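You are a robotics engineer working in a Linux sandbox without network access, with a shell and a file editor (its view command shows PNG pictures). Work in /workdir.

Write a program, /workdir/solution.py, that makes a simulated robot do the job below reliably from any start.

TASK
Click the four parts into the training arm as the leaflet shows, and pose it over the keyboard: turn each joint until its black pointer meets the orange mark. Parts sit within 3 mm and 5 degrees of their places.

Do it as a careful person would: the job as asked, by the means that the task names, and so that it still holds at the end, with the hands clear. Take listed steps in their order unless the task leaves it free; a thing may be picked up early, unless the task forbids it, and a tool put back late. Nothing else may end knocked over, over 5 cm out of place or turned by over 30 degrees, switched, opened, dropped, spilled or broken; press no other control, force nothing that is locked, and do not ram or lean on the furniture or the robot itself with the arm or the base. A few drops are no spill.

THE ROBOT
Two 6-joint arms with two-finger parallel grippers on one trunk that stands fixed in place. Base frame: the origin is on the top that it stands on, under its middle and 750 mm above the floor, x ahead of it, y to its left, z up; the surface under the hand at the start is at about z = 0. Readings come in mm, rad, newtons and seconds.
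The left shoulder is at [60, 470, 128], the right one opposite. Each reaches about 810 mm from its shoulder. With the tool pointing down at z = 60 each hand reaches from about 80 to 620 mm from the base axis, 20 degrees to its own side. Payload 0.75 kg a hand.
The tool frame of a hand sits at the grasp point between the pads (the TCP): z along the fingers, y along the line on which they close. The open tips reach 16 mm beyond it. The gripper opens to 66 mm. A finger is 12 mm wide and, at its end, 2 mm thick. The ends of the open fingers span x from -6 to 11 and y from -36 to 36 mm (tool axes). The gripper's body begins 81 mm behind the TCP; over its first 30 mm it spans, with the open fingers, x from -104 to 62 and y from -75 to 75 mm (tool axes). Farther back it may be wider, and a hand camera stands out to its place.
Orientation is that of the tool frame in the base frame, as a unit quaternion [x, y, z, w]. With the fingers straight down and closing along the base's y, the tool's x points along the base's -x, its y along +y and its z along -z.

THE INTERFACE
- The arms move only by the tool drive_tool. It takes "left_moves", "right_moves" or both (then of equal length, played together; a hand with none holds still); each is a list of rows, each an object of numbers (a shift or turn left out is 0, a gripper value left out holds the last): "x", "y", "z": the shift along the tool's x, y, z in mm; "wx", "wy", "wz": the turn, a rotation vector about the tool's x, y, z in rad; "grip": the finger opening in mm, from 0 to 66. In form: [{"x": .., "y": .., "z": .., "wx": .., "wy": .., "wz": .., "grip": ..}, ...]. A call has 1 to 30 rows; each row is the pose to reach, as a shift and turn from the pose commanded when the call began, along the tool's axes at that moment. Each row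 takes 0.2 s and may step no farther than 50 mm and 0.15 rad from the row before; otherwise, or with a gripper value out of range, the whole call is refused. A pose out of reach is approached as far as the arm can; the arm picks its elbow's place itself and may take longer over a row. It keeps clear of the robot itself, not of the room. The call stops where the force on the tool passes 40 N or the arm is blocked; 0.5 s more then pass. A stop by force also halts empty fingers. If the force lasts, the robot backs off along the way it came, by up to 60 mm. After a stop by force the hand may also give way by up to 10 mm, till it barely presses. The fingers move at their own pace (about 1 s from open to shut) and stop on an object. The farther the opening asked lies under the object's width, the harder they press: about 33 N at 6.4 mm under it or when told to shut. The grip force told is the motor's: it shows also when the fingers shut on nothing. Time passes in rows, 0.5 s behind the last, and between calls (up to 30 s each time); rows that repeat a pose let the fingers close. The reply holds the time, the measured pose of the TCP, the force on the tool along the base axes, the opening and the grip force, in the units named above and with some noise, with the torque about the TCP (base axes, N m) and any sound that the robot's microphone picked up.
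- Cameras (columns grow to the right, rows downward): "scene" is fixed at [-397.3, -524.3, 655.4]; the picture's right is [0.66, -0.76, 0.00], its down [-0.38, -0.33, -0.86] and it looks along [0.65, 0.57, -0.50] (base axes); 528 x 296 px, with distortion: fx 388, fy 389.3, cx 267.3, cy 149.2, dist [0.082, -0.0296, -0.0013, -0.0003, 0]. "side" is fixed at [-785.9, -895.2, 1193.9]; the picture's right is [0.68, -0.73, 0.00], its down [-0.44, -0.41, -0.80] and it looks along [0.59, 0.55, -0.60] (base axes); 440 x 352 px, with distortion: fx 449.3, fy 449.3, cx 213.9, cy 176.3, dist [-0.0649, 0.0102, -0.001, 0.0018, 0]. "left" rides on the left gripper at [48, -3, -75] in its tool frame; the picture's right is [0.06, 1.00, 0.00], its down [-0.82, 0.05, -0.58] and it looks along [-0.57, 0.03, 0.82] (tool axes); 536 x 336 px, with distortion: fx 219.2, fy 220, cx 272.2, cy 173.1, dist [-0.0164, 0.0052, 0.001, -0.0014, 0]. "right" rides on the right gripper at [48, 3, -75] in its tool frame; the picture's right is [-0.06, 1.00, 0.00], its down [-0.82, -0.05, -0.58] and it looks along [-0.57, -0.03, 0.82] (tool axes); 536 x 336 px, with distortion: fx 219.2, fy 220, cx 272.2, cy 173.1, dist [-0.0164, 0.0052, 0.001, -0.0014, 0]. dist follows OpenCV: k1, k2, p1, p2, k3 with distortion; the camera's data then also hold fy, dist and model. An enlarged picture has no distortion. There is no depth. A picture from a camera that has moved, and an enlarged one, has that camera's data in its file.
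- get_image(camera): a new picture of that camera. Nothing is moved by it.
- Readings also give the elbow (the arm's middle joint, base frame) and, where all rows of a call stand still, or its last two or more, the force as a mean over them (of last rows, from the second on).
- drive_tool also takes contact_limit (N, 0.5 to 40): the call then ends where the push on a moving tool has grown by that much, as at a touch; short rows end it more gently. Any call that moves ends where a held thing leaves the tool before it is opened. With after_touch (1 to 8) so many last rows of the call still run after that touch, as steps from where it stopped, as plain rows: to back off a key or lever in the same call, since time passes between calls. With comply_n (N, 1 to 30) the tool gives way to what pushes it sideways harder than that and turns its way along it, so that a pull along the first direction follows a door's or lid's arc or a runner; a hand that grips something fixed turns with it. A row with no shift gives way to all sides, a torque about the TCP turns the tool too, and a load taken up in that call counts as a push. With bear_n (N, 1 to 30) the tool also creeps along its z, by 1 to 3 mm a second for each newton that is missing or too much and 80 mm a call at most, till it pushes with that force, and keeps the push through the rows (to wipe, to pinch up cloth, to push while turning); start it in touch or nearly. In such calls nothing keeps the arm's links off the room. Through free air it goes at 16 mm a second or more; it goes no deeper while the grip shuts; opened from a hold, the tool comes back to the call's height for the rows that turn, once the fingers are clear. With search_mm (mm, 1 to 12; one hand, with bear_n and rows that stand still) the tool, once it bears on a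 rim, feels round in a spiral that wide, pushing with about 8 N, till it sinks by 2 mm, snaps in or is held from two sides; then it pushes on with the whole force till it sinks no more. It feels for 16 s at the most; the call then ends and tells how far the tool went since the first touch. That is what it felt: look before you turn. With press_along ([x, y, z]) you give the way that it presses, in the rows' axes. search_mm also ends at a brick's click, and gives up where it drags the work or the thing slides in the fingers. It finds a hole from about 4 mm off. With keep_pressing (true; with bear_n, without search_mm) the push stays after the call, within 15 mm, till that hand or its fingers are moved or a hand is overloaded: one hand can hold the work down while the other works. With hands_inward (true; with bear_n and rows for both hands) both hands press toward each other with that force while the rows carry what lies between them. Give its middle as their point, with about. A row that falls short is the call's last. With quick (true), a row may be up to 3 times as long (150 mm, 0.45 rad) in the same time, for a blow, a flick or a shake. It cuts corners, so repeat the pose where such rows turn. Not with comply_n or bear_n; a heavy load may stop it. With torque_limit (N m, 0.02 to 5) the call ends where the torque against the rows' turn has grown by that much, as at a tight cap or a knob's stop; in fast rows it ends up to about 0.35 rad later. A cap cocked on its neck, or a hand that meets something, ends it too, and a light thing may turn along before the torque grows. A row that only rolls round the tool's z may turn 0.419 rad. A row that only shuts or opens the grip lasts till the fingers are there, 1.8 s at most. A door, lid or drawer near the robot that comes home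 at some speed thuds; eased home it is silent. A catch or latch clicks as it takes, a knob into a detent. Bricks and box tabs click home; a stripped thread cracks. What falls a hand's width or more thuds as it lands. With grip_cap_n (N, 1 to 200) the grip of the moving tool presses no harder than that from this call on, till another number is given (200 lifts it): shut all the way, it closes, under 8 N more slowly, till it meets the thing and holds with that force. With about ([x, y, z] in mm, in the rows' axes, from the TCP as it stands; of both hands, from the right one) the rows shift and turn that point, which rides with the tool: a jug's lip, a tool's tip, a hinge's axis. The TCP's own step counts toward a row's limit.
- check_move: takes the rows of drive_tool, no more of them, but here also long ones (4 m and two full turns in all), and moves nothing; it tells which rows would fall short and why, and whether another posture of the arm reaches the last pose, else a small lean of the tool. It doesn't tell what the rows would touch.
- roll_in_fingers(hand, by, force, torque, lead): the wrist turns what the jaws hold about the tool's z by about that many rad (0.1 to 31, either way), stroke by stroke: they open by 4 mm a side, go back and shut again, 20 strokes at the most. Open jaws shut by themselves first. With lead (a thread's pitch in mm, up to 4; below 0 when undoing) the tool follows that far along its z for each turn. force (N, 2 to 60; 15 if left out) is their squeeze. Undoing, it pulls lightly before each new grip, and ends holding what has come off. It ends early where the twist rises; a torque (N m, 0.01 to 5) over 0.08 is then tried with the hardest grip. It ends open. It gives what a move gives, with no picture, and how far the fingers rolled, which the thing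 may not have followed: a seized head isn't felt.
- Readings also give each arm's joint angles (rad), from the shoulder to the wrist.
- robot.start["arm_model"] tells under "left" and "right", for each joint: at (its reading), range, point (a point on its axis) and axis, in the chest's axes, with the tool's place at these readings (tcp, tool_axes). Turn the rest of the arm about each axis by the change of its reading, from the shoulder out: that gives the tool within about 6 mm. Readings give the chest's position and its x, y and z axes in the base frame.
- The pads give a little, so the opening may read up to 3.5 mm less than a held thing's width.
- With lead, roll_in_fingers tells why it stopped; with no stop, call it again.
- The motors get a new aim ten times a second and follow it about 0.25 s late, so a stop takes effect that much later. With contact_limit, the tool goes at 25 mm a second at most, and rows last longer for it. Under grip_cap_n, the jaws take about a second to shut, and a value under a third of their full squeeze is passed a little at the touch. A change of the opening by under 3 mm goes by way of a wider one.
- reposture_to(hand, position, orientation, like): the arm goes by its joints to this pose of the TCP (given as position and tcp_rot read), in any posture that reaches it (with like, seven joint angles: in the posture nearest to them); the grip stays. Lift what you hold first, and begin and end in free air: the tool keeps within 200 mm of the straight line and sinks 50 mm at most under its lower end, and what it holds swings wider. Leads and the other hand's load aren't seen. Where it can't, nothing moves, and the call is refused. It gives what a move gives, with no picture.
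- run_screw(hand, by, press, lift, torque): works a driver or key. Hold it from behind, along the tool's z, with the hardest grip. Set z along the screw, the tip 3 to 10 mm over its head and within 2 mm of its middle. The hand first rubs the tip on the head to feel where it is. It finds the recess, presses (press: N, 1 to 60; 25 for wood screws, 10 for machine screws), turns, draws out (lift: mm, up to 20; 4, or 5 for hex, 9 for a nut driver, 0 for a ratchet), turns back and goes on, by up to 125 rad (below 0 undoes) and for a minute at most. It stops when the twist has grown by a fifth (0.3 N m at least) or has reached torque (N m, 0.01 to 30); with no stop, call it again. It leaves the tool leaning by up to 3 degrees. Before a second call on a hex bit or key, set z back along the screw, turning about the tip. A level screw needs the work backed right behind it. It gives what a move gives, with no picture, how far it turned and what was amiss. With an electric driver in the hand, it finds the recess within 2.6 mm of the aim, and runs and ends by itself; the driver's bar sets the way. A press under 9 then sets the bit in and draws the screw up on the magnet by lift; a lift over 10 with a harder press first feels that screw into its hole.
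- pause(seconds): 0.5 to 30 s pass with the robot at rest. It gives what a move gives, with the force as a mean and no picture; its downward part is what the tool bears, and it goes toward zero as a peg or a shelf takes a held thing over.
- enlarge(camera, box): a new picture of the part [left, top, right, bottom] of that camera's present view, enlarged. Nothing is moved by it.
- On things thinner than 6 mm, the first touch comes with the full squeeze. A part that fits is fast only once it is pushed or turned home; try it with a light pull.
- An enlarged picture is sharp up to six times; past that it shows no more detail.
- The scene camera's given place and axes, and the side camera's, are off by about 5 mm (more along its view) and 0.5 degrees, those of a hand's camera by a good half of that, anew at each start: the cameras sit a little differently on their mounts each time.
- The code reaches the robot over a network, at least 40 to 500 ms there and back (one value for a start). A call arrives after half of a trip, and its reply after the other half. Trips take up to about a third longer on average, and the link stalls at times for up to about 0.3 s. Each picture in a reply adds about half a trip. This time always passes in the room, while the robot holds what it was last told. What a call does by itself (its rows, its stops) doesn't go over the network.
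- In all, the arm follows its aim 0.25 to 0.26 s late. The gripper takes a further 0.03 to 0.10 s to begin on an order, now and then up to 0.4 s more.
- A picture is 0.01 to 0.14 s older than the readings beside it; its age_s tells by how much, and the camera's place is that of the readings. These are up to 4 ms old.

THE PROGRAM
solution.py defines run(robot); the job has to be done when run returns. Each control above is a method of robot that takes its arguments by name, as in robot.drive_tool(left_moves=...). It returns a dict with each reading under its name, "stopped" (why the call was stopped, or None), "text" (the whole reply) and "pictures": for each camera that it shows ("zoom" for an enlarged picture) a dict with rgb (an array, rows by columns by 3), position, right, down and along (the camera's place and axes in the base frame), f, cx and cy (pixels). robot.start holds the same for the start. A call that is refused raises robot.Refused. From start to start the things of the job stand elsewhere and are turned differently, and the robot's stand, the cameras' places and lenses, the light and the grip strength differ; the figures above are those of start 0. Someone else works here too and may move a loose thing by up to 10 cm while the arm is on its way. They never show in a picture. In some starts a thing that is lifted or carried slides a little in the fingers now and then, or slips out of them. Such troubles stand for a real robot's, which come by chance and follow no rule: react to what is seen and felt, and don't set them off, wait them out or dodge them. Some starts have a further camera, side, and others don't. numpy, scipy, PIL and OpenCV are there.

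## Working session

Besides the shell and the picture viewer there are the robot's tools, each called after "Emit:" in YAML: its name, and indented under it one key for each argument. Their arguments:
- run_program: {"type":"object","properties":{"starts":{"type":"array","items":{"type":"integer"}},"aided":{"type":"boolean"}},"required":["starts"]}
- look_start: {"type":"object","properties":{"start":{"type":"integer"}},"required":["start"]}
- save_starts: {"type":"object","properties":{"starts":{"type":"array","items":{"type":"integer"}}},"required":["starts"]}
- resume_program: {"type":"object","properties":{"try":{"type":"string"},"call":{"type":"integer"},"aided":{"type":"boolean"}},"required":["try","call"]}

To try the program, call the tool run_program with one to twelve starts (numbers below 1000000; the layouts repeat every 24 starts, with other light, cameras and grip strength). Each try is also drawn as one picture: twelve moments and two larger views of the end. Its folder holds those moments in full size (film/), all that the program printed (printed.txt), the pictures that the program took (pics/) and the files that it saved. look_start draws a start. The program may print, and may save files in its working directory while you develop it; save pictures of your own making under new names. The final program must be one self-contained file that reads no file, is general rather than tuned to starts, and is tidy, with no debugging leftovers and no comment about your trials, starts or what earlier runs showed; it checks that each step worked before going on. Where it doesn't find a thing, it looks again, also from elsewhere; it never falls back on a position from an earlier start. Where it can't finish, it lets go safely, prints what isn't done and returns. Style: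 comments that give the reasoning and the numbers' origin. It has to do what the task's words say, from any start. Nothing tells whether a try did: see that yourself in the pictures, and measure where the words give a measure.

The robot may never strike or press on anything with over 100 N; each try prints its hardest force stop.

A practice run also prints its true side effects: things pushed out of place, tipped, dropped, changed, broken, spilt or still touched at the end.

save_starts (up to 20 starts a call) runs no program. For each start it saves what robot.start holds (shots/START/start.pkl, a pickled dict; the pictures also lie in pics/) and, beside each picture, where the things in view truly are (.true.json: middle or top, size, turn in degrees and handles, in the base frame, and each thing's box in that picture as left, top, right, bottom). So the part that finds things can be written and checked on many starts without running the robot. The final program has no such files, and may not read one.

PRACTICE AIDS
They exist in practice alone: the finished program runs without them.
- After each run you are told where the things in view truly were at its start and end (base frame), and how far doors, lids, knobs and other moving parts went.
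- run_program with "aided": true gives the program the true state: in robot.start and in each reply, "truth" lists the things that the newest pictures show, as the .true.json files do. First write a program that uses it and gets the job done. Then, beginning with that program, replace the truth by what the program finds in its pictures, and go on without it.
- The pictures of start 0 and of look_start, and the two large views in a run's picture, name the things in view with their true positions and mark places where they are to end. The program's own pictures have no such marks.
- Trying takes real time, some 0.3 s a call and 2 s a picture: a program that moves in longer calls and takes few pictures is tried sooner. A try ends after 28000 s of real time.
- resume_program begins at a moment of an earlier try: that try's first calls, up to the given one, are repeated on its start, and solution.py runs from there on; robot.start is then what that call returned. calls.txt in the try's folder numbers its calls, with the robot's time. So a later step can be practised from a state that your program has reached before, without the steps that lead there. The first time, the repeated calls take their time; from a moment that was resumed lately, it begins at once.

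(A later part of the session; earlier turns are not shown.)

View /workdir/v/a.png

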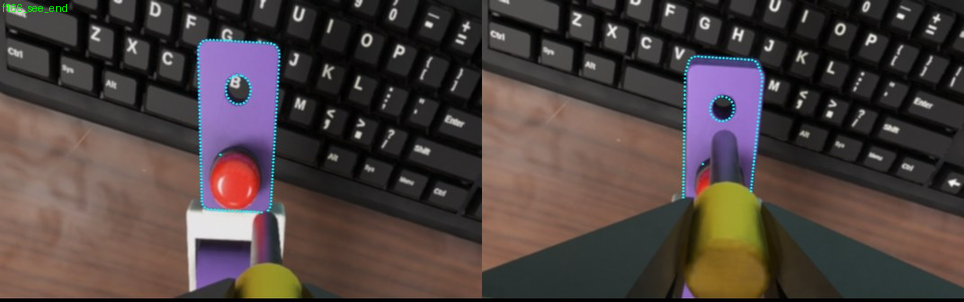

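```bash
cd /workdir && wc -l src/*.py && cat mk.sh && cat src/10_geom.py src/20_arm.py
```

```text
   70 src/10_geom.py
  136 src/20_arm.py
  287 src/25_vision.py
   85 src/30_things.py
   76 src/35_parts.py
  144 src/50_hand.py
  350 src/60_bench.py
  354 src/70_job.py
   21 src/90_run.py
 1523 total
#!/bin/bash
cd /workdir; cat src/*.py dev.py $1 > solution.py
from contextlib import suppress
from copy import copy
from itertools import product

import cv2
import numpy as np
from scipy.optimize import least_squares
from scipy.spatial import ConvexHull
from scipy.spatial.transform import Rotation

inv, norm = np.linalg.inv, np.linalg.norm


class Stuck(Exception):
    """A step that can't be done or can't be confirmed."""


# ---------------------------------------------------------------------------------------------
# Geometry. Poses are 4 x 4 matrices, lengths are mm.
# ---------------------------------------------------------------------------------------------

def frame(axes=np.eye(3), origin=(0, 0, 0)):
    T = np.eye(4)
    T[:3, :3], T[:3, 3] = axes, origin
    return T


def shift(x=0., y=0., z=0.):
    return frame(origin=(x, y, z))


def turn(axis, degrees):
    c, s = np.cos(np.radians(degrees)), np.sin(np.radians(degrees))
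    i, j = {"x": (1, 2), "y": (2, 0), "z": (0, 1)}[axis]
    T = np.eye(4)
    T[i, i], T[i, j], T[j, i], T[j, j] = c, -s, s, c
    return T


def screw(six):
    """The pose for a shift and a rotation vector (rad)."""
    return frame(cv2.Rodrigues(np.array(six[3:], float))[0], six[:3])


def unscrew(T):
    return np.r_[T[:3, 3], Rotation.from_matrix(T[:3, :3]).as_rotvec()]


def apply(T, points):
    return np.asarray(points, float) @ T[:3, :3].T + T[:3, 3]


def between(A, B, share):
    return A @ screw(unscrew(inv(A) @ B) * share)


def apart(A, B):
    """How far two poses are from each other: mm and degrees."""
    d = unscrew(inv(A) @ B)
    return norm(d[:3]), np.degrees(norm(d[3:]))


def heading(T):
    return np.degrees(np.arctan2(T[1, 0], T[0, 0]))


def pointing(point, yaw, lean=0.):
    """A tool pose, fingers down. The camera is on the side that `yaw` points away from; a positive
    lean swings it over the fingertips (at 30 degrees it looks straight down on them)."""
    return shift(*point) @ turn("z", yaw) @ turn("y", 180 + lean)


# ---------------------------------------------------------------------------------------------
# The robot's arms: kinematics, and their bulk as a set of balls.
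# Joint order: heading of the arm, shoulder, elbow, forearm roll, wrist bend, tool roll.
# ---------------------------------------------------------------------------------------------

UPPER_ARM, FOREARM, WRIST_TO_TCP = 305.9, 300., 200.    # from robot.start["arm_model"]
CRANK = np.arctan2(60, 300)                             # the upper arm is bent forward by 60 mm
# The joints' ranges, less room for the error of the readings. The wrist stays bent, away from
# its singular pose, and the elbow stays short of straight.
JOINT_LOW = np.array([-2.9, -1.7, .42, -2.9, .3, -2.93])
JOINT_HIGH = np.array([2.9, 1.15, 2.9, 2.9, 2.1, 2.93])
TIP = np.array([2.5, 0, 16])                            # between the fingertips, in tool axes
FLANGE = np.array([[0, 0, 1.], [0, 1, 0], [-1, 0, 0]])  # tool axes in the last link's axes


def forward(joints, shoulder):
    """Tool poses, elbows and wrists for rows of joint angles; `shoulder` is the pose of the arm's root."""
    q = np.atleast_2d(joints)
    out = np.c_[np.cos(q[:, 0]), np.sin(q[:, 0]), np.zeros(len(q))]
    lean = (q[:, 1] + CRANK)[:, None]
    elbow = UPPER_ARM * (np.sin(lean) * out + np.cos(lean) * [0, 0, 1])
    fore = Rotation.from_euler("ZY", np.c_[q[:, 0], q[:, 1] + q[:, 2] - np.pi / 2]).as_matrix()
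    wrist = elbow + FOREARM * fore[:, :, 0]
    T = np.tile(np.eye(4), (len(q), 1, 1))
    T[:, :3, :3] = fore @ Rotation.from_euler("XYX", q[:, 3:]).as_matrix() @ FLANGE
    T[:, :3, 3] = wrist + WRIST_TO_TCP * T[:, :3, 2]
    return shoulder @ T, apply(shoulder, elbow), apply(shoulder, wrist)


def inverse(poses, shoulder):
    """Joint angles, elbow up, for tool poses. Out of reach, the arm comes out straight."""
    T = inv(shoulder) @ np.reshape(poses, (-1, 4, 4))
    d = T[:, :3, 3] - WRIST_TO_TCP * T[:, :3, 2]
    head, flat = np.arctan2(d[:, 1], d[:, 0]), np.hypot(d[:, 0], d[:, 1])
    far = np.clip(norm(d, axis=1), 20, UPPER_ARM + FOREARM)
    spread = (UPPER_ARM ** 2 + far ** 2 - FOREARM ** 2) / (2 * UPPER_ARM * far)
    lean = np.arctan2(flat, d[:, 2]) - np.arccos(np.clip(spread, -1, 1))
    dip = np.arctan2(UPPER_ARM * np.cos(lean) - d[:, 2], flat - UPPER_ARM * np.sin(lean))
    fore = Rotation.from_euler("ZY", np.c_[head, dip]).as_matrix()
    G = fore.transpose(0, 2, 1) @ T[:, :3, :3] @ FLANGE.T
    return np.c_[head, lean - CRANK, dip - lean + CRANK + np.pi / 2,
                 np.arctan2(G[:, 1, 0], -G[:, 2, 0]), np.arccos(np.clip(G[:, 0, 0], -1, 1)),
                 np.arctan2(G[:, 0, 1], G[:, 0, 2])]


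def in_range(joints):
    return np.all((joints > JOINT_LOW) & (joints < JOINT_HIGH), axis=-1)


def gripper_balls(opening):
    """Rows of x, y, z, radius in tool axes. A finger is a V that widens by 0.3 mm a side and
    thickens by 0.47 mm for each mm from its tip. The other balls are 4 mm fatter than the part."""
    balls = []
    for side in (-1, 1):
        for back in (3, 9, 17, 27, 40, 56, 74):
            r = min(1.5 + .235 * back, 15)
            for edge in (-1, 1):
                balls.append((2.5 + edge * max(5 + .3 * back - r, 3), side * (opening / 2 + r - .5), 16 - back, r))
        balls += [(x, side * y, -97, 25) for x in (-7, 7) for y in (20, 42, 62)]    # the rail
    balls += [(40, 0, -90, 15), (57, 0, -86, 18),                                   # the camera
              (-48, 0, -135, 22), (-86, 0, -131, 33),                               # its bracket
              (-5, 0, -135, 34), (0, 0, -168, 34), (0, 0, -200, 36)]                # the motors
    return np.array(balls, float)


class Solid:
    """A box, or with `drum` a cylinder along its y, that the arms keep clear of."""

    def __init__(self, name, pose, low, high, drum=False):
        low, high = np.array(low, float), np.array(high, float)
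        self.name, self.drum, self.half = name, drum, (high - low) / 2
        self.pose = pose @ shift(*(low + high) / 2)

    def distance(self, points):
        local = np.abs((points - self.pose[:3, 3]) @ self.pose[:3, :3])
        if self.drum:
            local[..., 0], local[..., 2] = np.hypot(local[..., 0], local[..., 2]), 0
        over = local - self.half
        return norm(np.maximum(over, 0), axis=-1) + np.minimum(over.max(axis=-1), 0)


def clearance(joints, shoulder, tool_balls, solids):
    """For each row of joint angles, the gap between the arm and the nearest solid."""
    T, elbow, wrist = forward(joints, shoulder)
    tool = tool_balls[:, :3] @ T[:, :3, :3].transpose(0, 2, 1) + T[:, None, :3, 3]
    links = [a[:, None] + np.arange(first, 7)[:, None] / 7 * (b - a)[:, None]     # the upper arm's outer part, the forearm
             for a, b, first in ((shoulder[None, :3, 3], elbow, 4), (elbow, wrist, 0))]
    points = np.concatenate([tool] + links, axis=1)
    radii = np.r_[tool_balls[:, 3], [34] * 3, 40, [34] * 6]
    return np.min([(solid.distance(points) - radii).min(axis=1) for solid in solids], axis=0)


JOINT_REACH = np.array([450, 450, 400, 200, 220, 110.])     # mm of the hand's way for one rad


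def joint_line(a, b, step):
    count = int(norm((b - a) * JOINT_REACH) / step) + 1
    return a + np.linspace(0, 1, count + 1)[1:, None] * (b - a)


def find_way(start, goal, gap_of, rng):
    """Corners of a free way in joint space, by two growing trees. It keeps 25 mm from everything,
    or less if it must; near its ends it keeps what those have."""
    ends = np.array([start, goal])
    end_gaps = gap_of(ends) - 2

    def free(a, b, margin):
        q = joint_line(a, b, 12)
        way = norm((q[:, None] - ends) * JOINT_REACH, axis=2)
        return np.all(gap_of(q) >= np.minimum(margin, (end_gaps + .08 * way).min(axis=1)))

    for margin in (25, 15, 8):
        if free(start, goal, margin):
            return [start, goal]
        trees = [[[start]], [[goal]]]
        for tries in range(500):
            grow, other = trees[tries % 2], trees[1 - tries % 2]
            aim = start + rng.random() * (goal - start) + rng.normal(size=6) * [.3, .4, .4, .3, .4, .6]
            aim = np.clip(aim, JOINT_LOW, JOINT_HIGH)
            stem = min(grow, key=lambda way: norm((way[-1] - aim) * JOINT_REACH))
            aim = stem[-1] + (aim - stem[-1]) * min(1, 160 / norm((aim - stem[-1]) * JOINT_REACH))
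            if not free(stem[-1], aim, margin):
                continue
            grow.append(stem + [aim])
            meet = min(other, key=lambda way: norm((way[-1] - aim) * JOINT_REACH))
            if free(aim, meet[-1], margin):
                way = (grow[-1] + meet[::-1])[::-1 if tries % 2 else 1]
                corners = [way[0]]
                while len(way) > 1:
                    skip = next(k for k in range(len(way) - 1, 0, -1) if k == 1 or free(way[0], way[k], margin))
                    way = way[skip:]
                    corners.append(way[0])
                return corners
    return None
```

```bash
cd /workdir && cat src/25_vision.py src/30_things.py
```

```text
# ---------------------------------------------------------------------------------------------
# Seeing. A thing is a list of convex shapes; its pose is found by laying their outlines on the
# edges in one picture or several.
# ---------------------------------------------------------------------------------------------

def ramp(value, zero, one):
    return np.clip((value - zero) / (one - zero), 0, 1)


def likeness(rgb, colour):
    """How much pixels look like a colour of the kit, 0 to 1. Log ratios of the channels stay the
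    same in light and shade: (red, blue) against green is about (.35, -.2) for the desk, (1.5, 0)
    for red, (.7, -1) for orange, (.2, -1.4) for yellow, (-.8, -.7) for green, (.4, .65) for purple."""
    log = np.log(rgb + 10.)
    red, blue = log[..., 0] - log[..., 1], log[..., 2] - log[..., 1]
    if colour == "bright":
        return ramp(log[..., 2], 2.3, 5.6)
    if colour == "any":
        return np.ones_like(red)
    if colour == "red":
        return ramp(red, .75, 1.1)
    if colour == "orange":
        return ramp(red, .4, .55) * ramp(blue, -.45, -.7)
    if colour == "yellow":
        return ramp(blue, -.65, -.95) * ramp(red, .55, .42)
    if colour == "yellowish":       # a thin line of yellow, blurred with what lies round it
        return ramp(-blue - np.abs(red), .2, .45)
    if colour == "green":
        return ramp(red, -.2, -.45) * ramp(blue, -.1, -.25)
    if colour == "purple":
        return ramp(blue, .12, .35) * ramp(red, -.05, .1)
    plain = ramp(red, .3, .15) * ramp(red, -.3, -.15) * ramp(blue, .3, .15) * ramp(blue, -.7, -.45)
    if colour == "white":
        return plain * ramp(rgb[..., 1], 40, 255)
    if colour == "black":
        return .5 * plain * ramp(rgb[..., 1], 170, 10) + .5 * ramp(log[..., 0], 5.2, 3.)
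    return plain


def block(low, high, bevel=0.):
    """The corners of a box, with rounded edges if there is a bevel."""
    corners = np.array(np.meshgrid(*zip(np.add(low, bevel), np.subtract(high, bevel)))).reshape(3, -1).T
    if not bevel:
        return corners
    outward = np.array(np.meshgrid((0, 1), (0, 1), (0, 1))).reshape(3, -1).T[1:]
    outward = outward / norm(outward, axis=1, keepdims=True)
    return np.vstack([c + bevel * outward * np.sign(c - corners.mean(axis=0)) for c in corners])


def lathe(*rings):
    """Points of a round body about z, from pairs of radius and height."""
    a = np.linspace(0, 2 * np.pi, 36, endpoint=False)
    return np.vstack([np.c_[r * np.cos(a), r * np.sin(a), np.full(36, z)] for r, z in rings])


class Shape:
    """The hull of some points. Its outline is sought where it has a colour: that colour lies
    inside the outline, or round it for a `hole`. A flat shape hides nothing."""

    def __init__(self, points, colour=None, hole=False):
        self.points, self.colour, self.hole = np.array(points, float), colour, hole
        self.planes = None
        if np.linalg.matrix_rank(self.points - self.points[0], 1e-3) == 3:
            self.planes = np.unique(ConvexHull(self.points).equations.round(5), axis=0)

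    def hides(self, eye, points):
        if self.planes is None:
            return np.zeros(len(points), bool)
        outside = points @ self.planes[:, :3].T + self.planes[:, 3] + .25   # what lies on it shows
        rate = (eye - points) @ self.planes[:, :3].T + 1e-9
        cross = -outside / rate
        return np.where(rate < 0, cross, 0).max(axis=1) < np.where(rate > 0, cross, 1).min(axis=1)


def facing_shapes(shapes, pose):
    """All but the labels on the far side of the body (the first shape); the pose is in the camera's frame."""
    return [shape for shape in shapes if shape.planes is not None
            or not shapes[0].hides(inv(pose)[:3, 3], shape.points.mean(axis=0, keepdims=True))[0]]


class Picture:
    """An enlarged picture of a hand's camera, with the readings that belong to it."""

    def __init__(self, shot, hand):
        self.rgb = cv2.GaussianBlur(shot["rgb"].astype(np.float32), (0, 0), .7)
        self.f, self.centre = shot["f"], np.array([shot["cx"], shot["cy"]])
        self.size = np.array(self.rgb.shape[1::-1])
        self.hand, self.readings, self.opening = hand, hand.joints - hand.offsets, hand.opening
        self.riders = [(finger_shapes(hand.opening), np.eye(4))]        # in tool axes
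        if hand.part:
            self.riders.append((unsought(hand.part.shapes), hand.hold))

    @property
    def camera(self):
        return forward(self.readings + self.hand.offsets, self.hand.shoulder)[0][0] @ self.hand.mount

    def facing(self, things):
        """Things (pairs of shapes and pose) in the camera's frame, and what rides on the hand."""
        return [(shapes, back @ pose) for group, back in ((things, inv(self.camera)), (self.riders, inv(self.hand.mount)))
                for shapes, pose in group]

    def project(self, points):
        """Pixels of points in the camera's frame."""
        return self.centre + self.f * points[..., :2] / np.maximum(points[..., 2:], 1)

    def shows(self, pixels, border=4):
        return np.all((pixels > border) & (pixels < self.size - 1 - border), axis=-1)

    def sample(self, pixels):
        """Colours at a table of pixels."""
        u, v = np.float32(pixels).transpose(2, 0, 1)
        return cv2.remap(self.rgb, u, v, cv2.INTER_LINEAR, borderMode=cv2.BORDER_REPLICATE)

    def outline(self, shape, pose, step=4.):
        """Points along a shape's outline, in its own frame, and the way out in the picture."""
        seen = apply(pose, shape.points)
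        if seen[:, 2].min() < 5:
            return np.zeros((0, 3)), np.zeros((0, 2))
        pixels = self.project(seen)
        a = cv2.convexHull(np.float32(pixels), returnPoints=False).ravel()
        b = np.roll(a, -1)
        side = pixels[b] - pixels[a]
        length = norm(side, axis=1) + 1e-9
        ends = np.cumsum(length)
        edge_on = cv2.contourArea(np.float32(pixels[a])) < 2 * ends[-1]     # under 4 pixels wide
        way = np.arange(step / 2, 0 if edge_on else ends[-1], step)
        k = np.searchsorted(ends, way)
        back = ((ends[k] - way) / length[k])[:, None]
        out = side[k, ::-1] * [1, -1] / length[k, None]
        return back * shape.points[a[k]] + (1 - back) * shape.points[b[k]], -out if shape.hole else out

    def colour_at(self, points, colour, hiding=()):
        """How much points of the room look like a colour, and which of them show."""
        seen = apply(inv(self.camera), points).reshape(-1, 3)
        shown = self.visible(seen, self.facing(hiding))
        u, v = np.int32(np.round(self.project(seen[shown]))).T
        like = np.zeros(len(seen))
        like[shown] = likeness(self.rgb[v, u], colour)
        return like.reshape(np.shape(points)[:-1]), shown.reshape(np.shape(points)[:-1])

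    def visible(self, points, things, but=None):
        """Which points (camera's frame) show, among things given as pairs of shapes and pose."""
        shown = self.shows(self.project(points))
        for shapes, pose in things:
            back = inv(pose)
            for shape in shapes:
                if shape is not but and shown.any():
                    shown[shown] = ~shape.hides(back[:3, 3], apply(back, points[shown]))
        return shown

    def edges(self, pixels, out, colour, reach):
        """For each pixel, how far along `out` the colour ends, and how clear that edge is."""
        steps = np.arange(-reach - 4, reach + 4.1, .5)
        rgb = self.sample(pixels[:, None] + steps[:, None] * out[:, None])
        like, root = likeness(rgb, colour), np.sqrt(rgb)
        slope = norm(root[:, 6:-10] - root[:, 10:-6], axis=2)
        change = .3 if colour == "any" else np.maximum(like[:, 3:-13] - like[:, 13:-3], 0)
        score = np.sqrt(change) * slope / (slope + 1.5)
        rows = np.arange(len(pixels))[:, None]
        best = np.argmax(score * np.exp(-.3 * (steps[8:-8] / reach) ** 2), axis=1)[:, None]
        # The edge lies where the two colours are mixed half and half.
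        near = rgb[rows, best + np.arange(2, 15)]
        jump = near[:, :2].mean(axis=1) - near[:, -2:].mean(axis=1)
        fall = np.maximum(np.einsum("nsc,nc->ns", near[:, :-1] - near[:, 1:], jump), 0) ** 2 + 1e-9
        fine = fall @ np.arange(-2.75, 2.8, .5) / fall.sum(axis=1)
        return steps[8 + best[:, 0]] + fine, ramp(score[rows, best][:, 0], .05, .3)


def fit(scene, start, spread, reaches=(12, 6, 3, 2), centre=None):
    """The numbers for which scene(numbers), a list of pictures with their things (shapes, and pose
    in the camera's frame), matches best. `spread` says how far they may lie from `centre` (the
    start, if there is none). Gives the numbers and the share of the outlines that was found."""
    x, spread = np.array(start, float), np.array(spread, float)
    centre = x.copy() if centre is None else np.array(centre, float)
    share = 0.
    for reach in reaches:
        found = []
        for i, (picture, things) in enumerate(scene(x)):
            for j, (shapes, pose) in enumerate(things):
                for shape in (shape for shape in facing_shapes(shapes, pose) if shape.colour):
                    points, out = picture.outline(shape, pose)
                    shown = picture.visible(apply(pose, points), things, shape)
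                    if shown.any():
                        points, out = points[shown], out[shown]
                        pixels = picture.project(apply(pose, points))
                        way, clear = picture.edges(pixels, out, shape.colour, reach)
                        found.append((i, j, points, out, pixels + way[:, None] * out, clear))
        if not found:
            return x, 0.

        def misses(x):
            views = scene(x)
            return np.concatenate([np.sum((views[i][0].project(apply(views[i][1][j][1], points)) - edge) * out, axis=1)
                                   for i, j, points, out, edge, _ in found])

        clear = np.concatenate([f[-1] for f in found])
        miss, scale = misses(x), max(reach / 4, .6)
        slopes = np.array([misses(x + d) - miss for d in np.diag(spread * 1e-3)]).T * 1e3
        step = np.zeros(len(x))
        for sweep in range(6):
            # Neighbouring edge points err together, so ten of them count as one of half a pixel.
            weight = clear / (1 + ((miss + slopes @ step) / (scale * (1 + 4 * .4 ** sweep))) ** 2) / (7 * scale ** 2)
            step = -np.linalg.solve(slopes.T * weight @ slopes + np.eye(len(x)),
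                                    slopes.T @ (weight * miss) + (x - centre) / spread)
        x = x + step * spread
        share = np.mean(clear * (np.abs(misses(x)) < 1.5))
    return x, share


def unsought(shapes):
    """The same shapes, only to hide others."""
    shapes = [copy(shape) for shape in shapes]
    for shape in shapes:
        shape.colour = None
    return shapes


CELL = 3.       # mm, of the maps of the desk


def desk_map(pictures, hiding, height, measure):
    """A level over the desk as the pictures show it: the cells' places, the mean of measure(rgb)
    over the pictures in which no `hiding` thing (shapes and pose) is in the way, and their number."""
    cells = np.stack(np.meshgrid(np.arange(-90, 640, CELL), np.arange(-330, 560, CELL), height, indexing="ij"),
                     axis=-1)[:, :, 0]
    total, count = np.zeros((2,) + cells.shape[:2], np.float32)
    for picture in pictures:
        seen = apply(inv(picture.camera), cells)
        shown = picture.visible(seen.reshape(-1, 3), picture.facing(hiding)).reshape(count.shape)
        if shown.any():
            total[shown] += measure(picture.sample(picture.project(seen))[shown])
            count += shown
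    return cells, total / np.maximum(count, 1), count


def find_slab(cells, evidence, half, yaws):
    """Where a rectangle lies on a map of evidence for (above 0) and against it: pose and merit."""
    steps = np.arange(-60, 61) * CELL
    around = np.stack(np.meshgrid(steps, steps, 0, indexing="ij"), axis=-1)[:, :, 0]
    best = None, -np.inf
    for yaw in yaws:
        beyond = (np.abs(apply(turn("z", -yaw), around)[..., :2]) - half).max(axis=-1)
        stencil = np.float32(beyond < -3) - ((beyond > 3) & (beyond < 25))
        merit = cv2.filter2D(np.float32(evidence), -1, stencil, borderType=cv2.BORDER_CONSTANT)
        merit /= np.abs(stencil).sum()
        if merit.max() > best[1]:
            best = shift(*cells.reshape(-1, 3)[merit.argmax(), :2]) @ turn("z", yaw), merit.max()
    return best


def stencils(picture, shapes, pose, scale):
    """How a thing would show (pose in the camera's frame) in the picture scaled down: a mask for
    each colour, one for the thing with a rim round it, and where their corner lies."""
    eye, shapes = inv(pose)[:3, 3], facing_shapes(shapes, pose)
    outlines = [picture.project(apply(pose, shape.points)) * scale for shape in shapes]
    corner = np.floor(np.vstack(outlines).min(axis=0)) - 7
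    canvas = np.zeros(np.int32(np.vstack(outlines).max(axis=0) - corner + 8)[::-1], np.uint8)
    middles = [shape.points.mean(axis=0) for shape in shapes]
    for k in sorted(range(len(shapes)), key=lambda k: (shapes[k].planes is None, -norm(middles[k] - eye))):
        cv2.fillConvexPoly(canvas, cv2.convexHull(np.int32((outlines[k] - corner) * 8)), k + 1, shift=3)
    masks = {colour: np.float32(np.isin(canvas, [k + 1 for k, s in enumerate(shapes) if s.colour == colour]))
             for colour in {shape.colour for shape in shapes} - {None, "any"}}
    return masks, cv2.dilate(canvas, np.ones((11, 11))) > 0, corner


def match(pictures, shapes, poses, middle, shifts):
    """Of these poses, each with any of these shifts, the one whose colours the pictures bear out
    best. The bright colours count threefold: shadows and other things are black too."""
    merit = np.zeros((len(poses), len(shifts)))
    for picture in pictures:
        back = inv(picture.camera)
        scale = min(1., apply(back @ poses[0], middle)[2] / picture.f)     # a pixel to the mm
        rgb = cv2.resize(picture.rgb, None, fx=scale, fy=scale, interpolation=cv2.INTER_AREA)
        likes = {shape.colour: np.float32(likeness(rgb, shape.colour)) for shape in shapes}
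        for k, pose in enumerate(poses):
            masks, window, corner = stencils(picture, shapes, back @ pose, scale)
            at = picture.project(apply(back, apply(pose, middle) + np.r_[[[0, 0, 0]], shifts])) * scale
            u, v = np.int32(np.round(at[1:] - at[0] + corner)).T + np.array(window.shape[::-1])[:, None] // 2
            inside = (u >= 0) & (u < rgb.shape[1]) & (v >= 0) & (v < rgb.shape[0])
            for colour, mask in masks.items():
                stencil = np.float32((mask - mask[window].mean()) * window)
                answer = cv2.filter2D(likes[colour], -1, stencil / (norm(stencil) + 1e-6))[v[inside], u[inside]]
                merit[k, inside] += answer * np.abs(answer) * (1 if colour == "black" else 3)
    k, j = np.unravel_index(merit.argmax(), merit.shape)
    return shift(*shifts[j]) @ poses[k]


# ---------------------------------------------------------------------------------------------
# The kit, measured in enlarged pictures. The plate's frame lies on the desk under the plate's
# middle, with x toward the keyboard; a part's frame lies under its foot.
# ---------------------------------------------------------------------------------------------

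PLATE_TOP = 26.
TURRET_AT = 22.                         # the turret's axis, ahead of the plate's middle
SHOULDER_HEIGHT, UPPER_LINK, FORE_LINK = 100., 130., 120.
END_TOP, SOCKET_AT, HOLE_AT = 10.5, 54., 82.     # on the end piece, from the wrist's axis
JOINTS = ("turret", "shoulder", "elbow", "wrist")
SCALES = ((-45, 135), (-30, 75), (-75, 45), (-75, 75))      # degrees; the dials have a tick every 15


def patch(x, y, half_x, half_y, z):
    return block((x - half_x, y - half_y, z), (x + half_x, y + half_y, z))[::2]


def finger_shapes(opening, colour=None):
    """The outline of the last 36 mm is sought; the rest only hides things."""
    def section(side, back):
        inner, outer = side * (opening / 2 + .3), side * (opening / 2 + 1.3 + .45 * back)
        return [(x, y, 16 - back) for x, y in ((-2.6 - .16 * back, inner), (7.6 + .31 * back, inner),
                                               (-2.6 - .2 * back, outer), (7.6 + .2 * back, outer))]
    return [Shape(section(side, a) + section(side, b), tint)
            for side in (-1, 1) for a, b, tint in ((0, 36, colour), (30, 85, None))]


def link_shapes(x, half):
    """A fork, a beam and the drum of the next joint."""
    drum = apply(shift(x) @ turn("x", 90), lathe((23.3, -16.2), (23.9, -15.6), (23.9, 15.6), (23.3, 16.2)))
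    return FORK + [Shape(block((38, -half, -half), (x - 20, half, half))), Shape(drum, "purple")]


FORK = [Shape(block((-9, y - 1.5, -9), (30, y + 1.5, 9))) for y in (-19.5, 19.5)] + \
       [Shape(block((29, -20.5, -12), (37, 20.5, 12)))]
PLATE = [Shape(patch(0, 0, 74.15, 74.15, PLATE_TOP), "white"),
         Shape(patch(-50, 36, 14.45, 25.45, PLATE_TOP), "white", hole=True),
         Shape(patch(-50, -42, 8.45, 15.45, PLATE_TOP), "white", hole=True)]
PLATE_BODY = [Shape(block((-74, -74, 0), (74, 74, PLATE_TOP)))]
END_PIECE = FORK + [Shape([p + (x, y, 0) for x in (42.5, 93) for y in (-11, 11)
                           for p in lathe((3, -END_TOP), (3, END_TOP))[::3]], "purple"),
                    Shape(patch(SOCKET_AT, 0, 6.45, 6.45, END_TOP), "bright", hole=True),
                    Shape(apply(shift(HOLE_AT), lathe((4.45, END_TOP))), "bright", hole=True)]
LINKS = [[Shape(lathe((32.9, 26.6), (32.9, 40.6), (31.9, 41.6)), "purple"), Shape(block((-14, -14, 42), (14, 14, 80))),
          Shape(apply(shift(z=SHOULDER_HEIGHT), link_shapes(0, 1)[-1].points), "purple")],
         link_shapes(UPPER_LINK, 14), link_shapes(FORE_LINK, 12), END_PIECE]


def link_frames(plate, angles):
    """Frames of turret, upper link, fore link and end piece: y along the joint, x along the link."""
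    turret = plate @ shift(TURRET_AT) @ turn("z", angles[0])
    upper = turret @ shift(z=SHOULDER_HEIGHT) @ turn("y", angles[1] - 90)
    fore = upper @ shift(UPPER_LINK) @ turn("y", angles[2] + 90)
    return turret, upper, fore, fore @ shift(FORE_LINK) @ turn("y", angles[3])


def training_arm_solids(plate, angles):
    turret, upper, fore, end = link_frames(plate, angles)
    solids = [Solid("plate", plate, (-75, -75, 0), (75, 75, PLATE_TOP)),
              Solid("turret", turret @ turn("x", 90), (-33, 26, -33), (33, 42, 33), drum=True),
              Solid("turret", turret, (-15, -15, 40), (15, 15, 80))]
    for name, link, length, half in (("upper link", upper, 110, 14), ("fore link", fore, 100, 12),
                                     ("end piece", end, 97, 12)):
        solids += [Solid(name, link, (-24, -22, -24), (24, 22, 24), drum=True),
                   Solid(name, link, (0, -22, -half - 1), (40, 22, half + 1)),
                   Solid(name, link, (40, -half - 1, -half), (length, half + 1, half))]
    return solids


def furniture_solids(plate):
    """Room left for what else is on this bench, from the plate, and for the robot's own mast."""
    base = np.eye(4)
    return [Solid("desk", base, (-900, -1500, -100), (1500, 1500, 0)),
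            Solid("keyboard", plate, (256, -240, 0), (440, 240, 34)),
            Solid("cables", plate, (215, -365, 0), (440, -295, 40)),
            Solid("monitor", plate, (400, -260, 0), (600, 260, 520)),
            Solid("computer", plate, (195, -490, 0), (600, -360, 350)),
            Solid("mouse", plate @ shift(125, -265) @ turn("z", -8), (-58, -32, 0), (58, 32, 39)),
            Solid("leaflet", plate @ shift(95, -495, 115) @ turn("y", -54), (-145, -185, -8), (145, 185, 22)),
            Solid("leaflet", plate, (95, -680, 0), (185, -313, 115)),
            Solid("fans", plate, (110, 300, 0), (300, 450, 90)),
            Solid("mast", base @ turn("x", 90), (-55, 0, -55), (55, 110, 55), drum=True),
            Solid("mast", base @ turn("y", -14), (-28, -28, 100), (28, 50, 700))]
```

```bash
cd /workdir && cat src/35_parts.py src/50_hand.py
```

```text
RACK = [Shape(block((-124.6, -34.5, 0), (124.6, 34.5, 17)), "plain"),
        Shape(apply(shift(100), lathe((8, 17), (8, 80))))]      # the tube that the stylus stands in


def solids_of(name, shapes, pose):
    return [Solid(name, pose, shape.points.min(axis=0), shape.points.max(axis=0))
            for shape in shapes if shape.planes is not None]


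class Part:
    """colour: the bright one that tells it from other things. middle: the height of what is looked at.
    rests: the ways it may lie. holds: where the fingertips go (a height on its axis, how far they
    reach past that, the frame whose y they close along, the width there).
    seat: its place on the plate or, if `on_end`, on the end piece. depth: how far it goes
    in. turns: the turns that leave it the same."""

    def __init__(self, name, shapes, colour, middle, rests, holds, on_end, seat, depth, turns, most_lean):
        self.name, self.shapes, self.colour, self.middle = name, shapes, colour, np.array([0, 0, middle])
        self.on_end, self.seat, self.depth, self.most_lean = on_end, seat, depth, most_lean
        self.turns = [turn("z", degrees) for degrees in turns]
        self.skin = np.vstack([shape.points for shape in shapes])
        self.top = np.array([0, 0, self.skin[:, 2].max()])
        self.rests = [self.resting(rest) for rest in rests]
        grasps = [(shift(z=z) @ across @ turn("y", lean) @ turn("z", flip) @ shift(-TIP[0], 0, past - TIP[2]), width)
                  for z, past, across, width in holds for lean in range(0, 360, 5) for flip in (0, 180)]
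        self.grasps, self.widths = map(np.array, zip(*grasps))
        self.points = np.vstack([list(product(*map(np.linspace, shape.points.min(axis=0), shape.points.max(axis=0),
                                                   (2, 2, 4)))) for shape in shapes if shape.planes is not None])
        self.pose = None        # where it was last seen lying
        self.lost = True        # it has to be looked for, near that pose first
        self.seated = self.clicked = False
        self.doubts = np.zeros(len(self.grasps))    # what a grasp costs extra since one like it has failed

    def resting(self, turned):
        """Its pose when it is turned like this and lies on the desk with its middle over the origin."""
        pose = turned @ shift(*-self.middle)
        return shift(z=-apply(pose, self.skin)[:, 2].min()) @ pose

    def signs(self, rgb):
        """What gives it away from afar. The battery is mostly black, like much else here, and its
        stripe is two pixels wide, so that counts many times over."""
        if self.shapes[-1].planes is None:
            return 6 * likeness(rgb, "yellowish") + .3 * ramp(likeness(rgb, "black"), .15, .45)
        return likeness(rgb, self.colour)


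def kit():
    """The four parts in the leaflet's order. Every socket leaves 0.5 mm a side."""
    upright, along_x, along_z = np.eye(4), turn("z", 90), turn("x", 90)
    all_round = [turn("z", degrees) for degrees in range(0, 180, 30)]
    radio = Part("radio receiver",
                 [Shape(block((-15, -7.9, 0), (15, 7.9, 34.5), 1.5), "green"),
                  Shape(lathe((2.7, 34.5), (1.9, 50)), "black")], "green", 18,
                 [upright, turn("x", 90), turn("y", 90)],
                 [(25, 6, along_x, 30), (18, 3, along_x, 30), (20, 5, upright, 16)],
                 False, shift(-50, -42, PLATE_TOP - 12) @ turn("z", 90), 12, (0, 180), 42)
    battery = Part("battery pack",
                   [Shape(block((-24.8, -13.7, 0), (24.8, 13.7, 36.3), 1.6), "black")] +
                   [Shape(block((-24, y, 27.6), (24, y, 35))[:4], "yellow") for y in (-13.8, 13.8)], "yellow", 18,
                   [upright, turn("x", 90), turn("y", 90), turn("x", 180)],
                   [(25, 6, along_x, 50), (18, 5, along_x, 50), (18, 5, upright, 28), (18, 5, along_z, 36)],
                   False, shift(-50, 36, PLATE_TOP - 12) @ turn("z", 90), 12, (0, 180), 42)
    lamp = Part("signal lamp",
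                [Shape(block((-5.9, -5.9, 0), (5.9, 5.9, 10), .6), "black"), Shape(lathe((9.8, 10), (9.8, 18.4)), "black"),
                 Shape(lathe((8.9, 18.4), (8.9, 26.5), (8.5, 29.2), (5, 31)), "red")], "red", 18,
                [upright, turn("y", 90), turn("x", 180)], [(15.5, 3.5, across, 19.5) for across in all_round],
                True, shift(SOCKET_AT, 0, END_TOP - 10), 10, range(0, 360, 90), 16)
    stylus = Part("stylus",
                  [Shape(lathe((1.6, 0), (3.9, 9), (3.9, 60.7)), "any"),
                   Shape(lathe((7.54, 60.7), (7.54, 84.6), (7, 85.8)), "yellow")], "yellow", 73,
                  [shift(z=0), turn("y", 86)], [(69, 3.5, across, 15) for across in all_round],
                  True, shift(HOLE_AT, 0, END_TOP - 61.5), 61.5, range(0, 360, 30), 65)
    stylus.rests[0] = shift(z=20)       # it stands only in the rack's tube
    return radio, battery, lamp, stylus


# ---------------------------------------------------------------------------------------------
# Moving a hand. Poses are true ones: the joints' readings, put right by their offsets.
# ---------------------------------------------------------------------------------------------

ROW_KEYS = ("x", "y", "z", "wx", "wy", "wz")


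class Hand:
    def __init__(self, robot, name):
        self.robot, self.name, self.rng = robot, name, np.random.default_rng(0)
        start = robot.start
        self.told_shoulder = shift(*np.add(start["arm_model"][name]["point"][1], start["chest position"]))
        self.shoulder, self.offsets = self.told_shoulder, np.zeros(6)
        # The arm's own pedestal and column, with the room that check_move shows the robot to keep round them.
        foot = shift(*self.shoulder[:2, 3]) @ turn("x", 90)
        self.foot = [Solid("foot", foot, (-r, 0, -r), (r, top, r), drum=True) for r, top in ((122, 97), (68, 198))]
        self.part = self.hold = self.width = None       # what it holds, its pose in tool axes and its width
        self.snaps = 0                      # how many the microphone has heard
        self.note(start)
        self.lens = robot.get_image(camera=name)["pictures"][name]
        axes = Rotation.from_matrix(np.c_[self.lens["right"], self.lens["down"], self.lens["along"]])
        self.mount = self.told_mount = inv(self.read) @ frame(axes.as_matrix(), self.lens["position"])

    def note(self, reply):
        self.read = frame(Rotation.from_quat(reply[self.name + "_tcp_rot"]).as_matrix(),
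                          reply[self.name + "_position"])
        self.opening = reply[self.name + "_grip_width"]
        self.force = np.array(reply[self.name + "_ft_force"])
        self.snaps += "snap" in reply.get("text", "")
        self.reply = reply
        return reply

    @property
    def joints(self):
        return inverse(self.read, self.told_shoulder)[0] + self.offsets

    @property
    def pose(self):
        return forward(self.joints, self.shoulder)[0][0]

    def gaps(self, joints, solids, opening=None):
        balls = gripper_balls(self.opening if opening is None else opening)
        if self.part:
            balls = np.r_[balls, np.insert(apply(self.hold, self.part.points), 3, 1., axis=1)]
        return clearance(joints, self.shoulder, balls, solids + self.foot)

    def room(self, poses, solids, opening=None):
        """The gap at each of these tool poses; far below 0 where the arm can't take it."""
        joints = inverse(poses, self.shoulder)
        room, able = np.full(len(joints), -100.), in_range(joints)
        if able.any():
            room[able] = self.gaps(joints[able], solids, opening)
        return room

    def bulk(self):
        """This arm as the other one has to keep clear of it."""
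        _, elbow, wrist = forward(self.joints, self.shoulder)
        ends = np.r_[elbow, wrist, self.shoulder[None, :3, 3]]
        return [Solid("arm", self.pose, (-130, -100, -240), (90, 100, 30)),
                Solid("arm", np.eye(4), ends.min(axis=0) - 45, ends.max(axis=0) + 45)]

    def drive(self, joints, grip=None, **options):
        """One call through rows of true joint angles. The rows count from the present reading, so
        what the command is ahead of the soft arm stays as it is."""
        rows = []
        for T in forward(np.asarray(joints) - self.offsets, self.told_shoulder)[0]:
            rows.append(dict(zip(ROW_KEYS, map(float, unscrew(inv(self.read) @ T)))))
            if grip is not None:
                rows[-1]["grip"] = float(grip)
        try:
            reply = self.note(self.robot.drive_tool(**{self.name + "_moves": rows}, **options))
        except self.robot.Refused as refusal:
            raise Stuck("a move was refused: %s" % refusal)
        if reply["stopped"] and not options:
            raise Stuck("the %s arm was stopped: %s" % (self.name, reply["stopped"]))
        return reply

    def follow(self, corners, grip=None):
        """Along a way in joint space, in calls that turn the tool by less than half a turn. False if
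        the robot holds back on the way, as it does to keep clear of itself."""
        rows = [corners[0]]
        for corner in corners[1:]:
            for q in joint_line(rows[-1], corner, 4):
                mm, degrees = apart(*forward([rows[-1], q], self.shoulder)[0])
                if mm > 30 or degrees > 5.5:
                    rows.append(q)
            rows += [corner] * 2            # the arm follows late and would cut the corner
        for first in range(0, len(rows) - 1, 18):      # each call begins by catching up with the last one
            these = rows[first:first + 19]
            self.drive(these, grip)
            mm, degrees = apart(self.pose, forward(these[-1], self.shoulder)[0][0])
            if mm > 30 or degrees > 6:
                return False
        return True

    def go(self, goal, solids, grip=None, spare=0.):
        """Round the solids to a pose; False if there is no way."""
        joints, opening = inverse(goal, self.shoulder)[0], max(self.opening, grip or 0)
        way = in_range(joints) and find_way(self.joints, joints, lambda q: self.gaps(q, solids, opening) - spare, self.rng)
        return bool(way) and self.follow(way, grip)

    def line(self, goal, step=20., grip=None, rest=0, **options):
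        """Straight to a pose, `step` mm a row, then `rest` rows that stand still."""
        start = self.pose
        mm, degrees = apart(start, goal)
        count = min(int(max(mm / step, degrees / 5)) + 1, 30 - rest)
        poses = [between(start, goal, (k + 1) / count) for k in range(count)] + [goal] * rest
        return self.drive(inverse(poses, self.shoulder), grip, **options)

    def settle(self, goal, within=1.5, step=10., tries=4):
        """To a pose by the readings. Friction leaves the arm up to 5 mm short, so each call adds
        what is still missing."""
        for _ in range(tries):
            self.line(goal, step, rest=1)
            if apart(self.pose, goal)[0] < within:
                return

    def lower(self, point, goal, within=1., step=3.):
        """Bring a point of the tool down to a place, or till a part snaps in. The tool isn't turned
        and never sent back up: either would wind up the command against friction and then let go
        with a jump."""
        snaps = self.snaps
        for _ in range(12):
            miss = goal - apply(self.pose, point)
            if self.snaps > snaps or norm(miss[:2]) < within and miss[2] > -within / 2:
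                return
            self.line(shift(*miss[:2], min(miss[2], 0)) @ self.pose, step, rest=1)
        if norm(miss) > 7:
            raise Stuck("the hand doesn't get down to its place")

    def fingers(self, opening, **options):
        return self.note(self.robot.drive_tool(**{self.name + "_moves": [{"grip": float(opening)}] * 2}, **options))

    def picture(self, point, zoom):
        """An enlarged picture round a point."""
        seen = apply(inv(self.pose @ self.mount), point)
        size = np.array(self.lens["rgb"].shape[1::-1])
        half = size / zoom / 2
        middle = [self.lens["cx"], self.lens["cy"]] + self.lens["f"] * seen[:2] / max(seen[2], 1)
        middle = np.clip(middle, half, size - half)
        reply = self.robot.enlarge(camera=self.name, box=[float(v) for v in np.r_[middle - half, middle + half]])
        return Picture(reply["pictures"]["zoom"], self)
```

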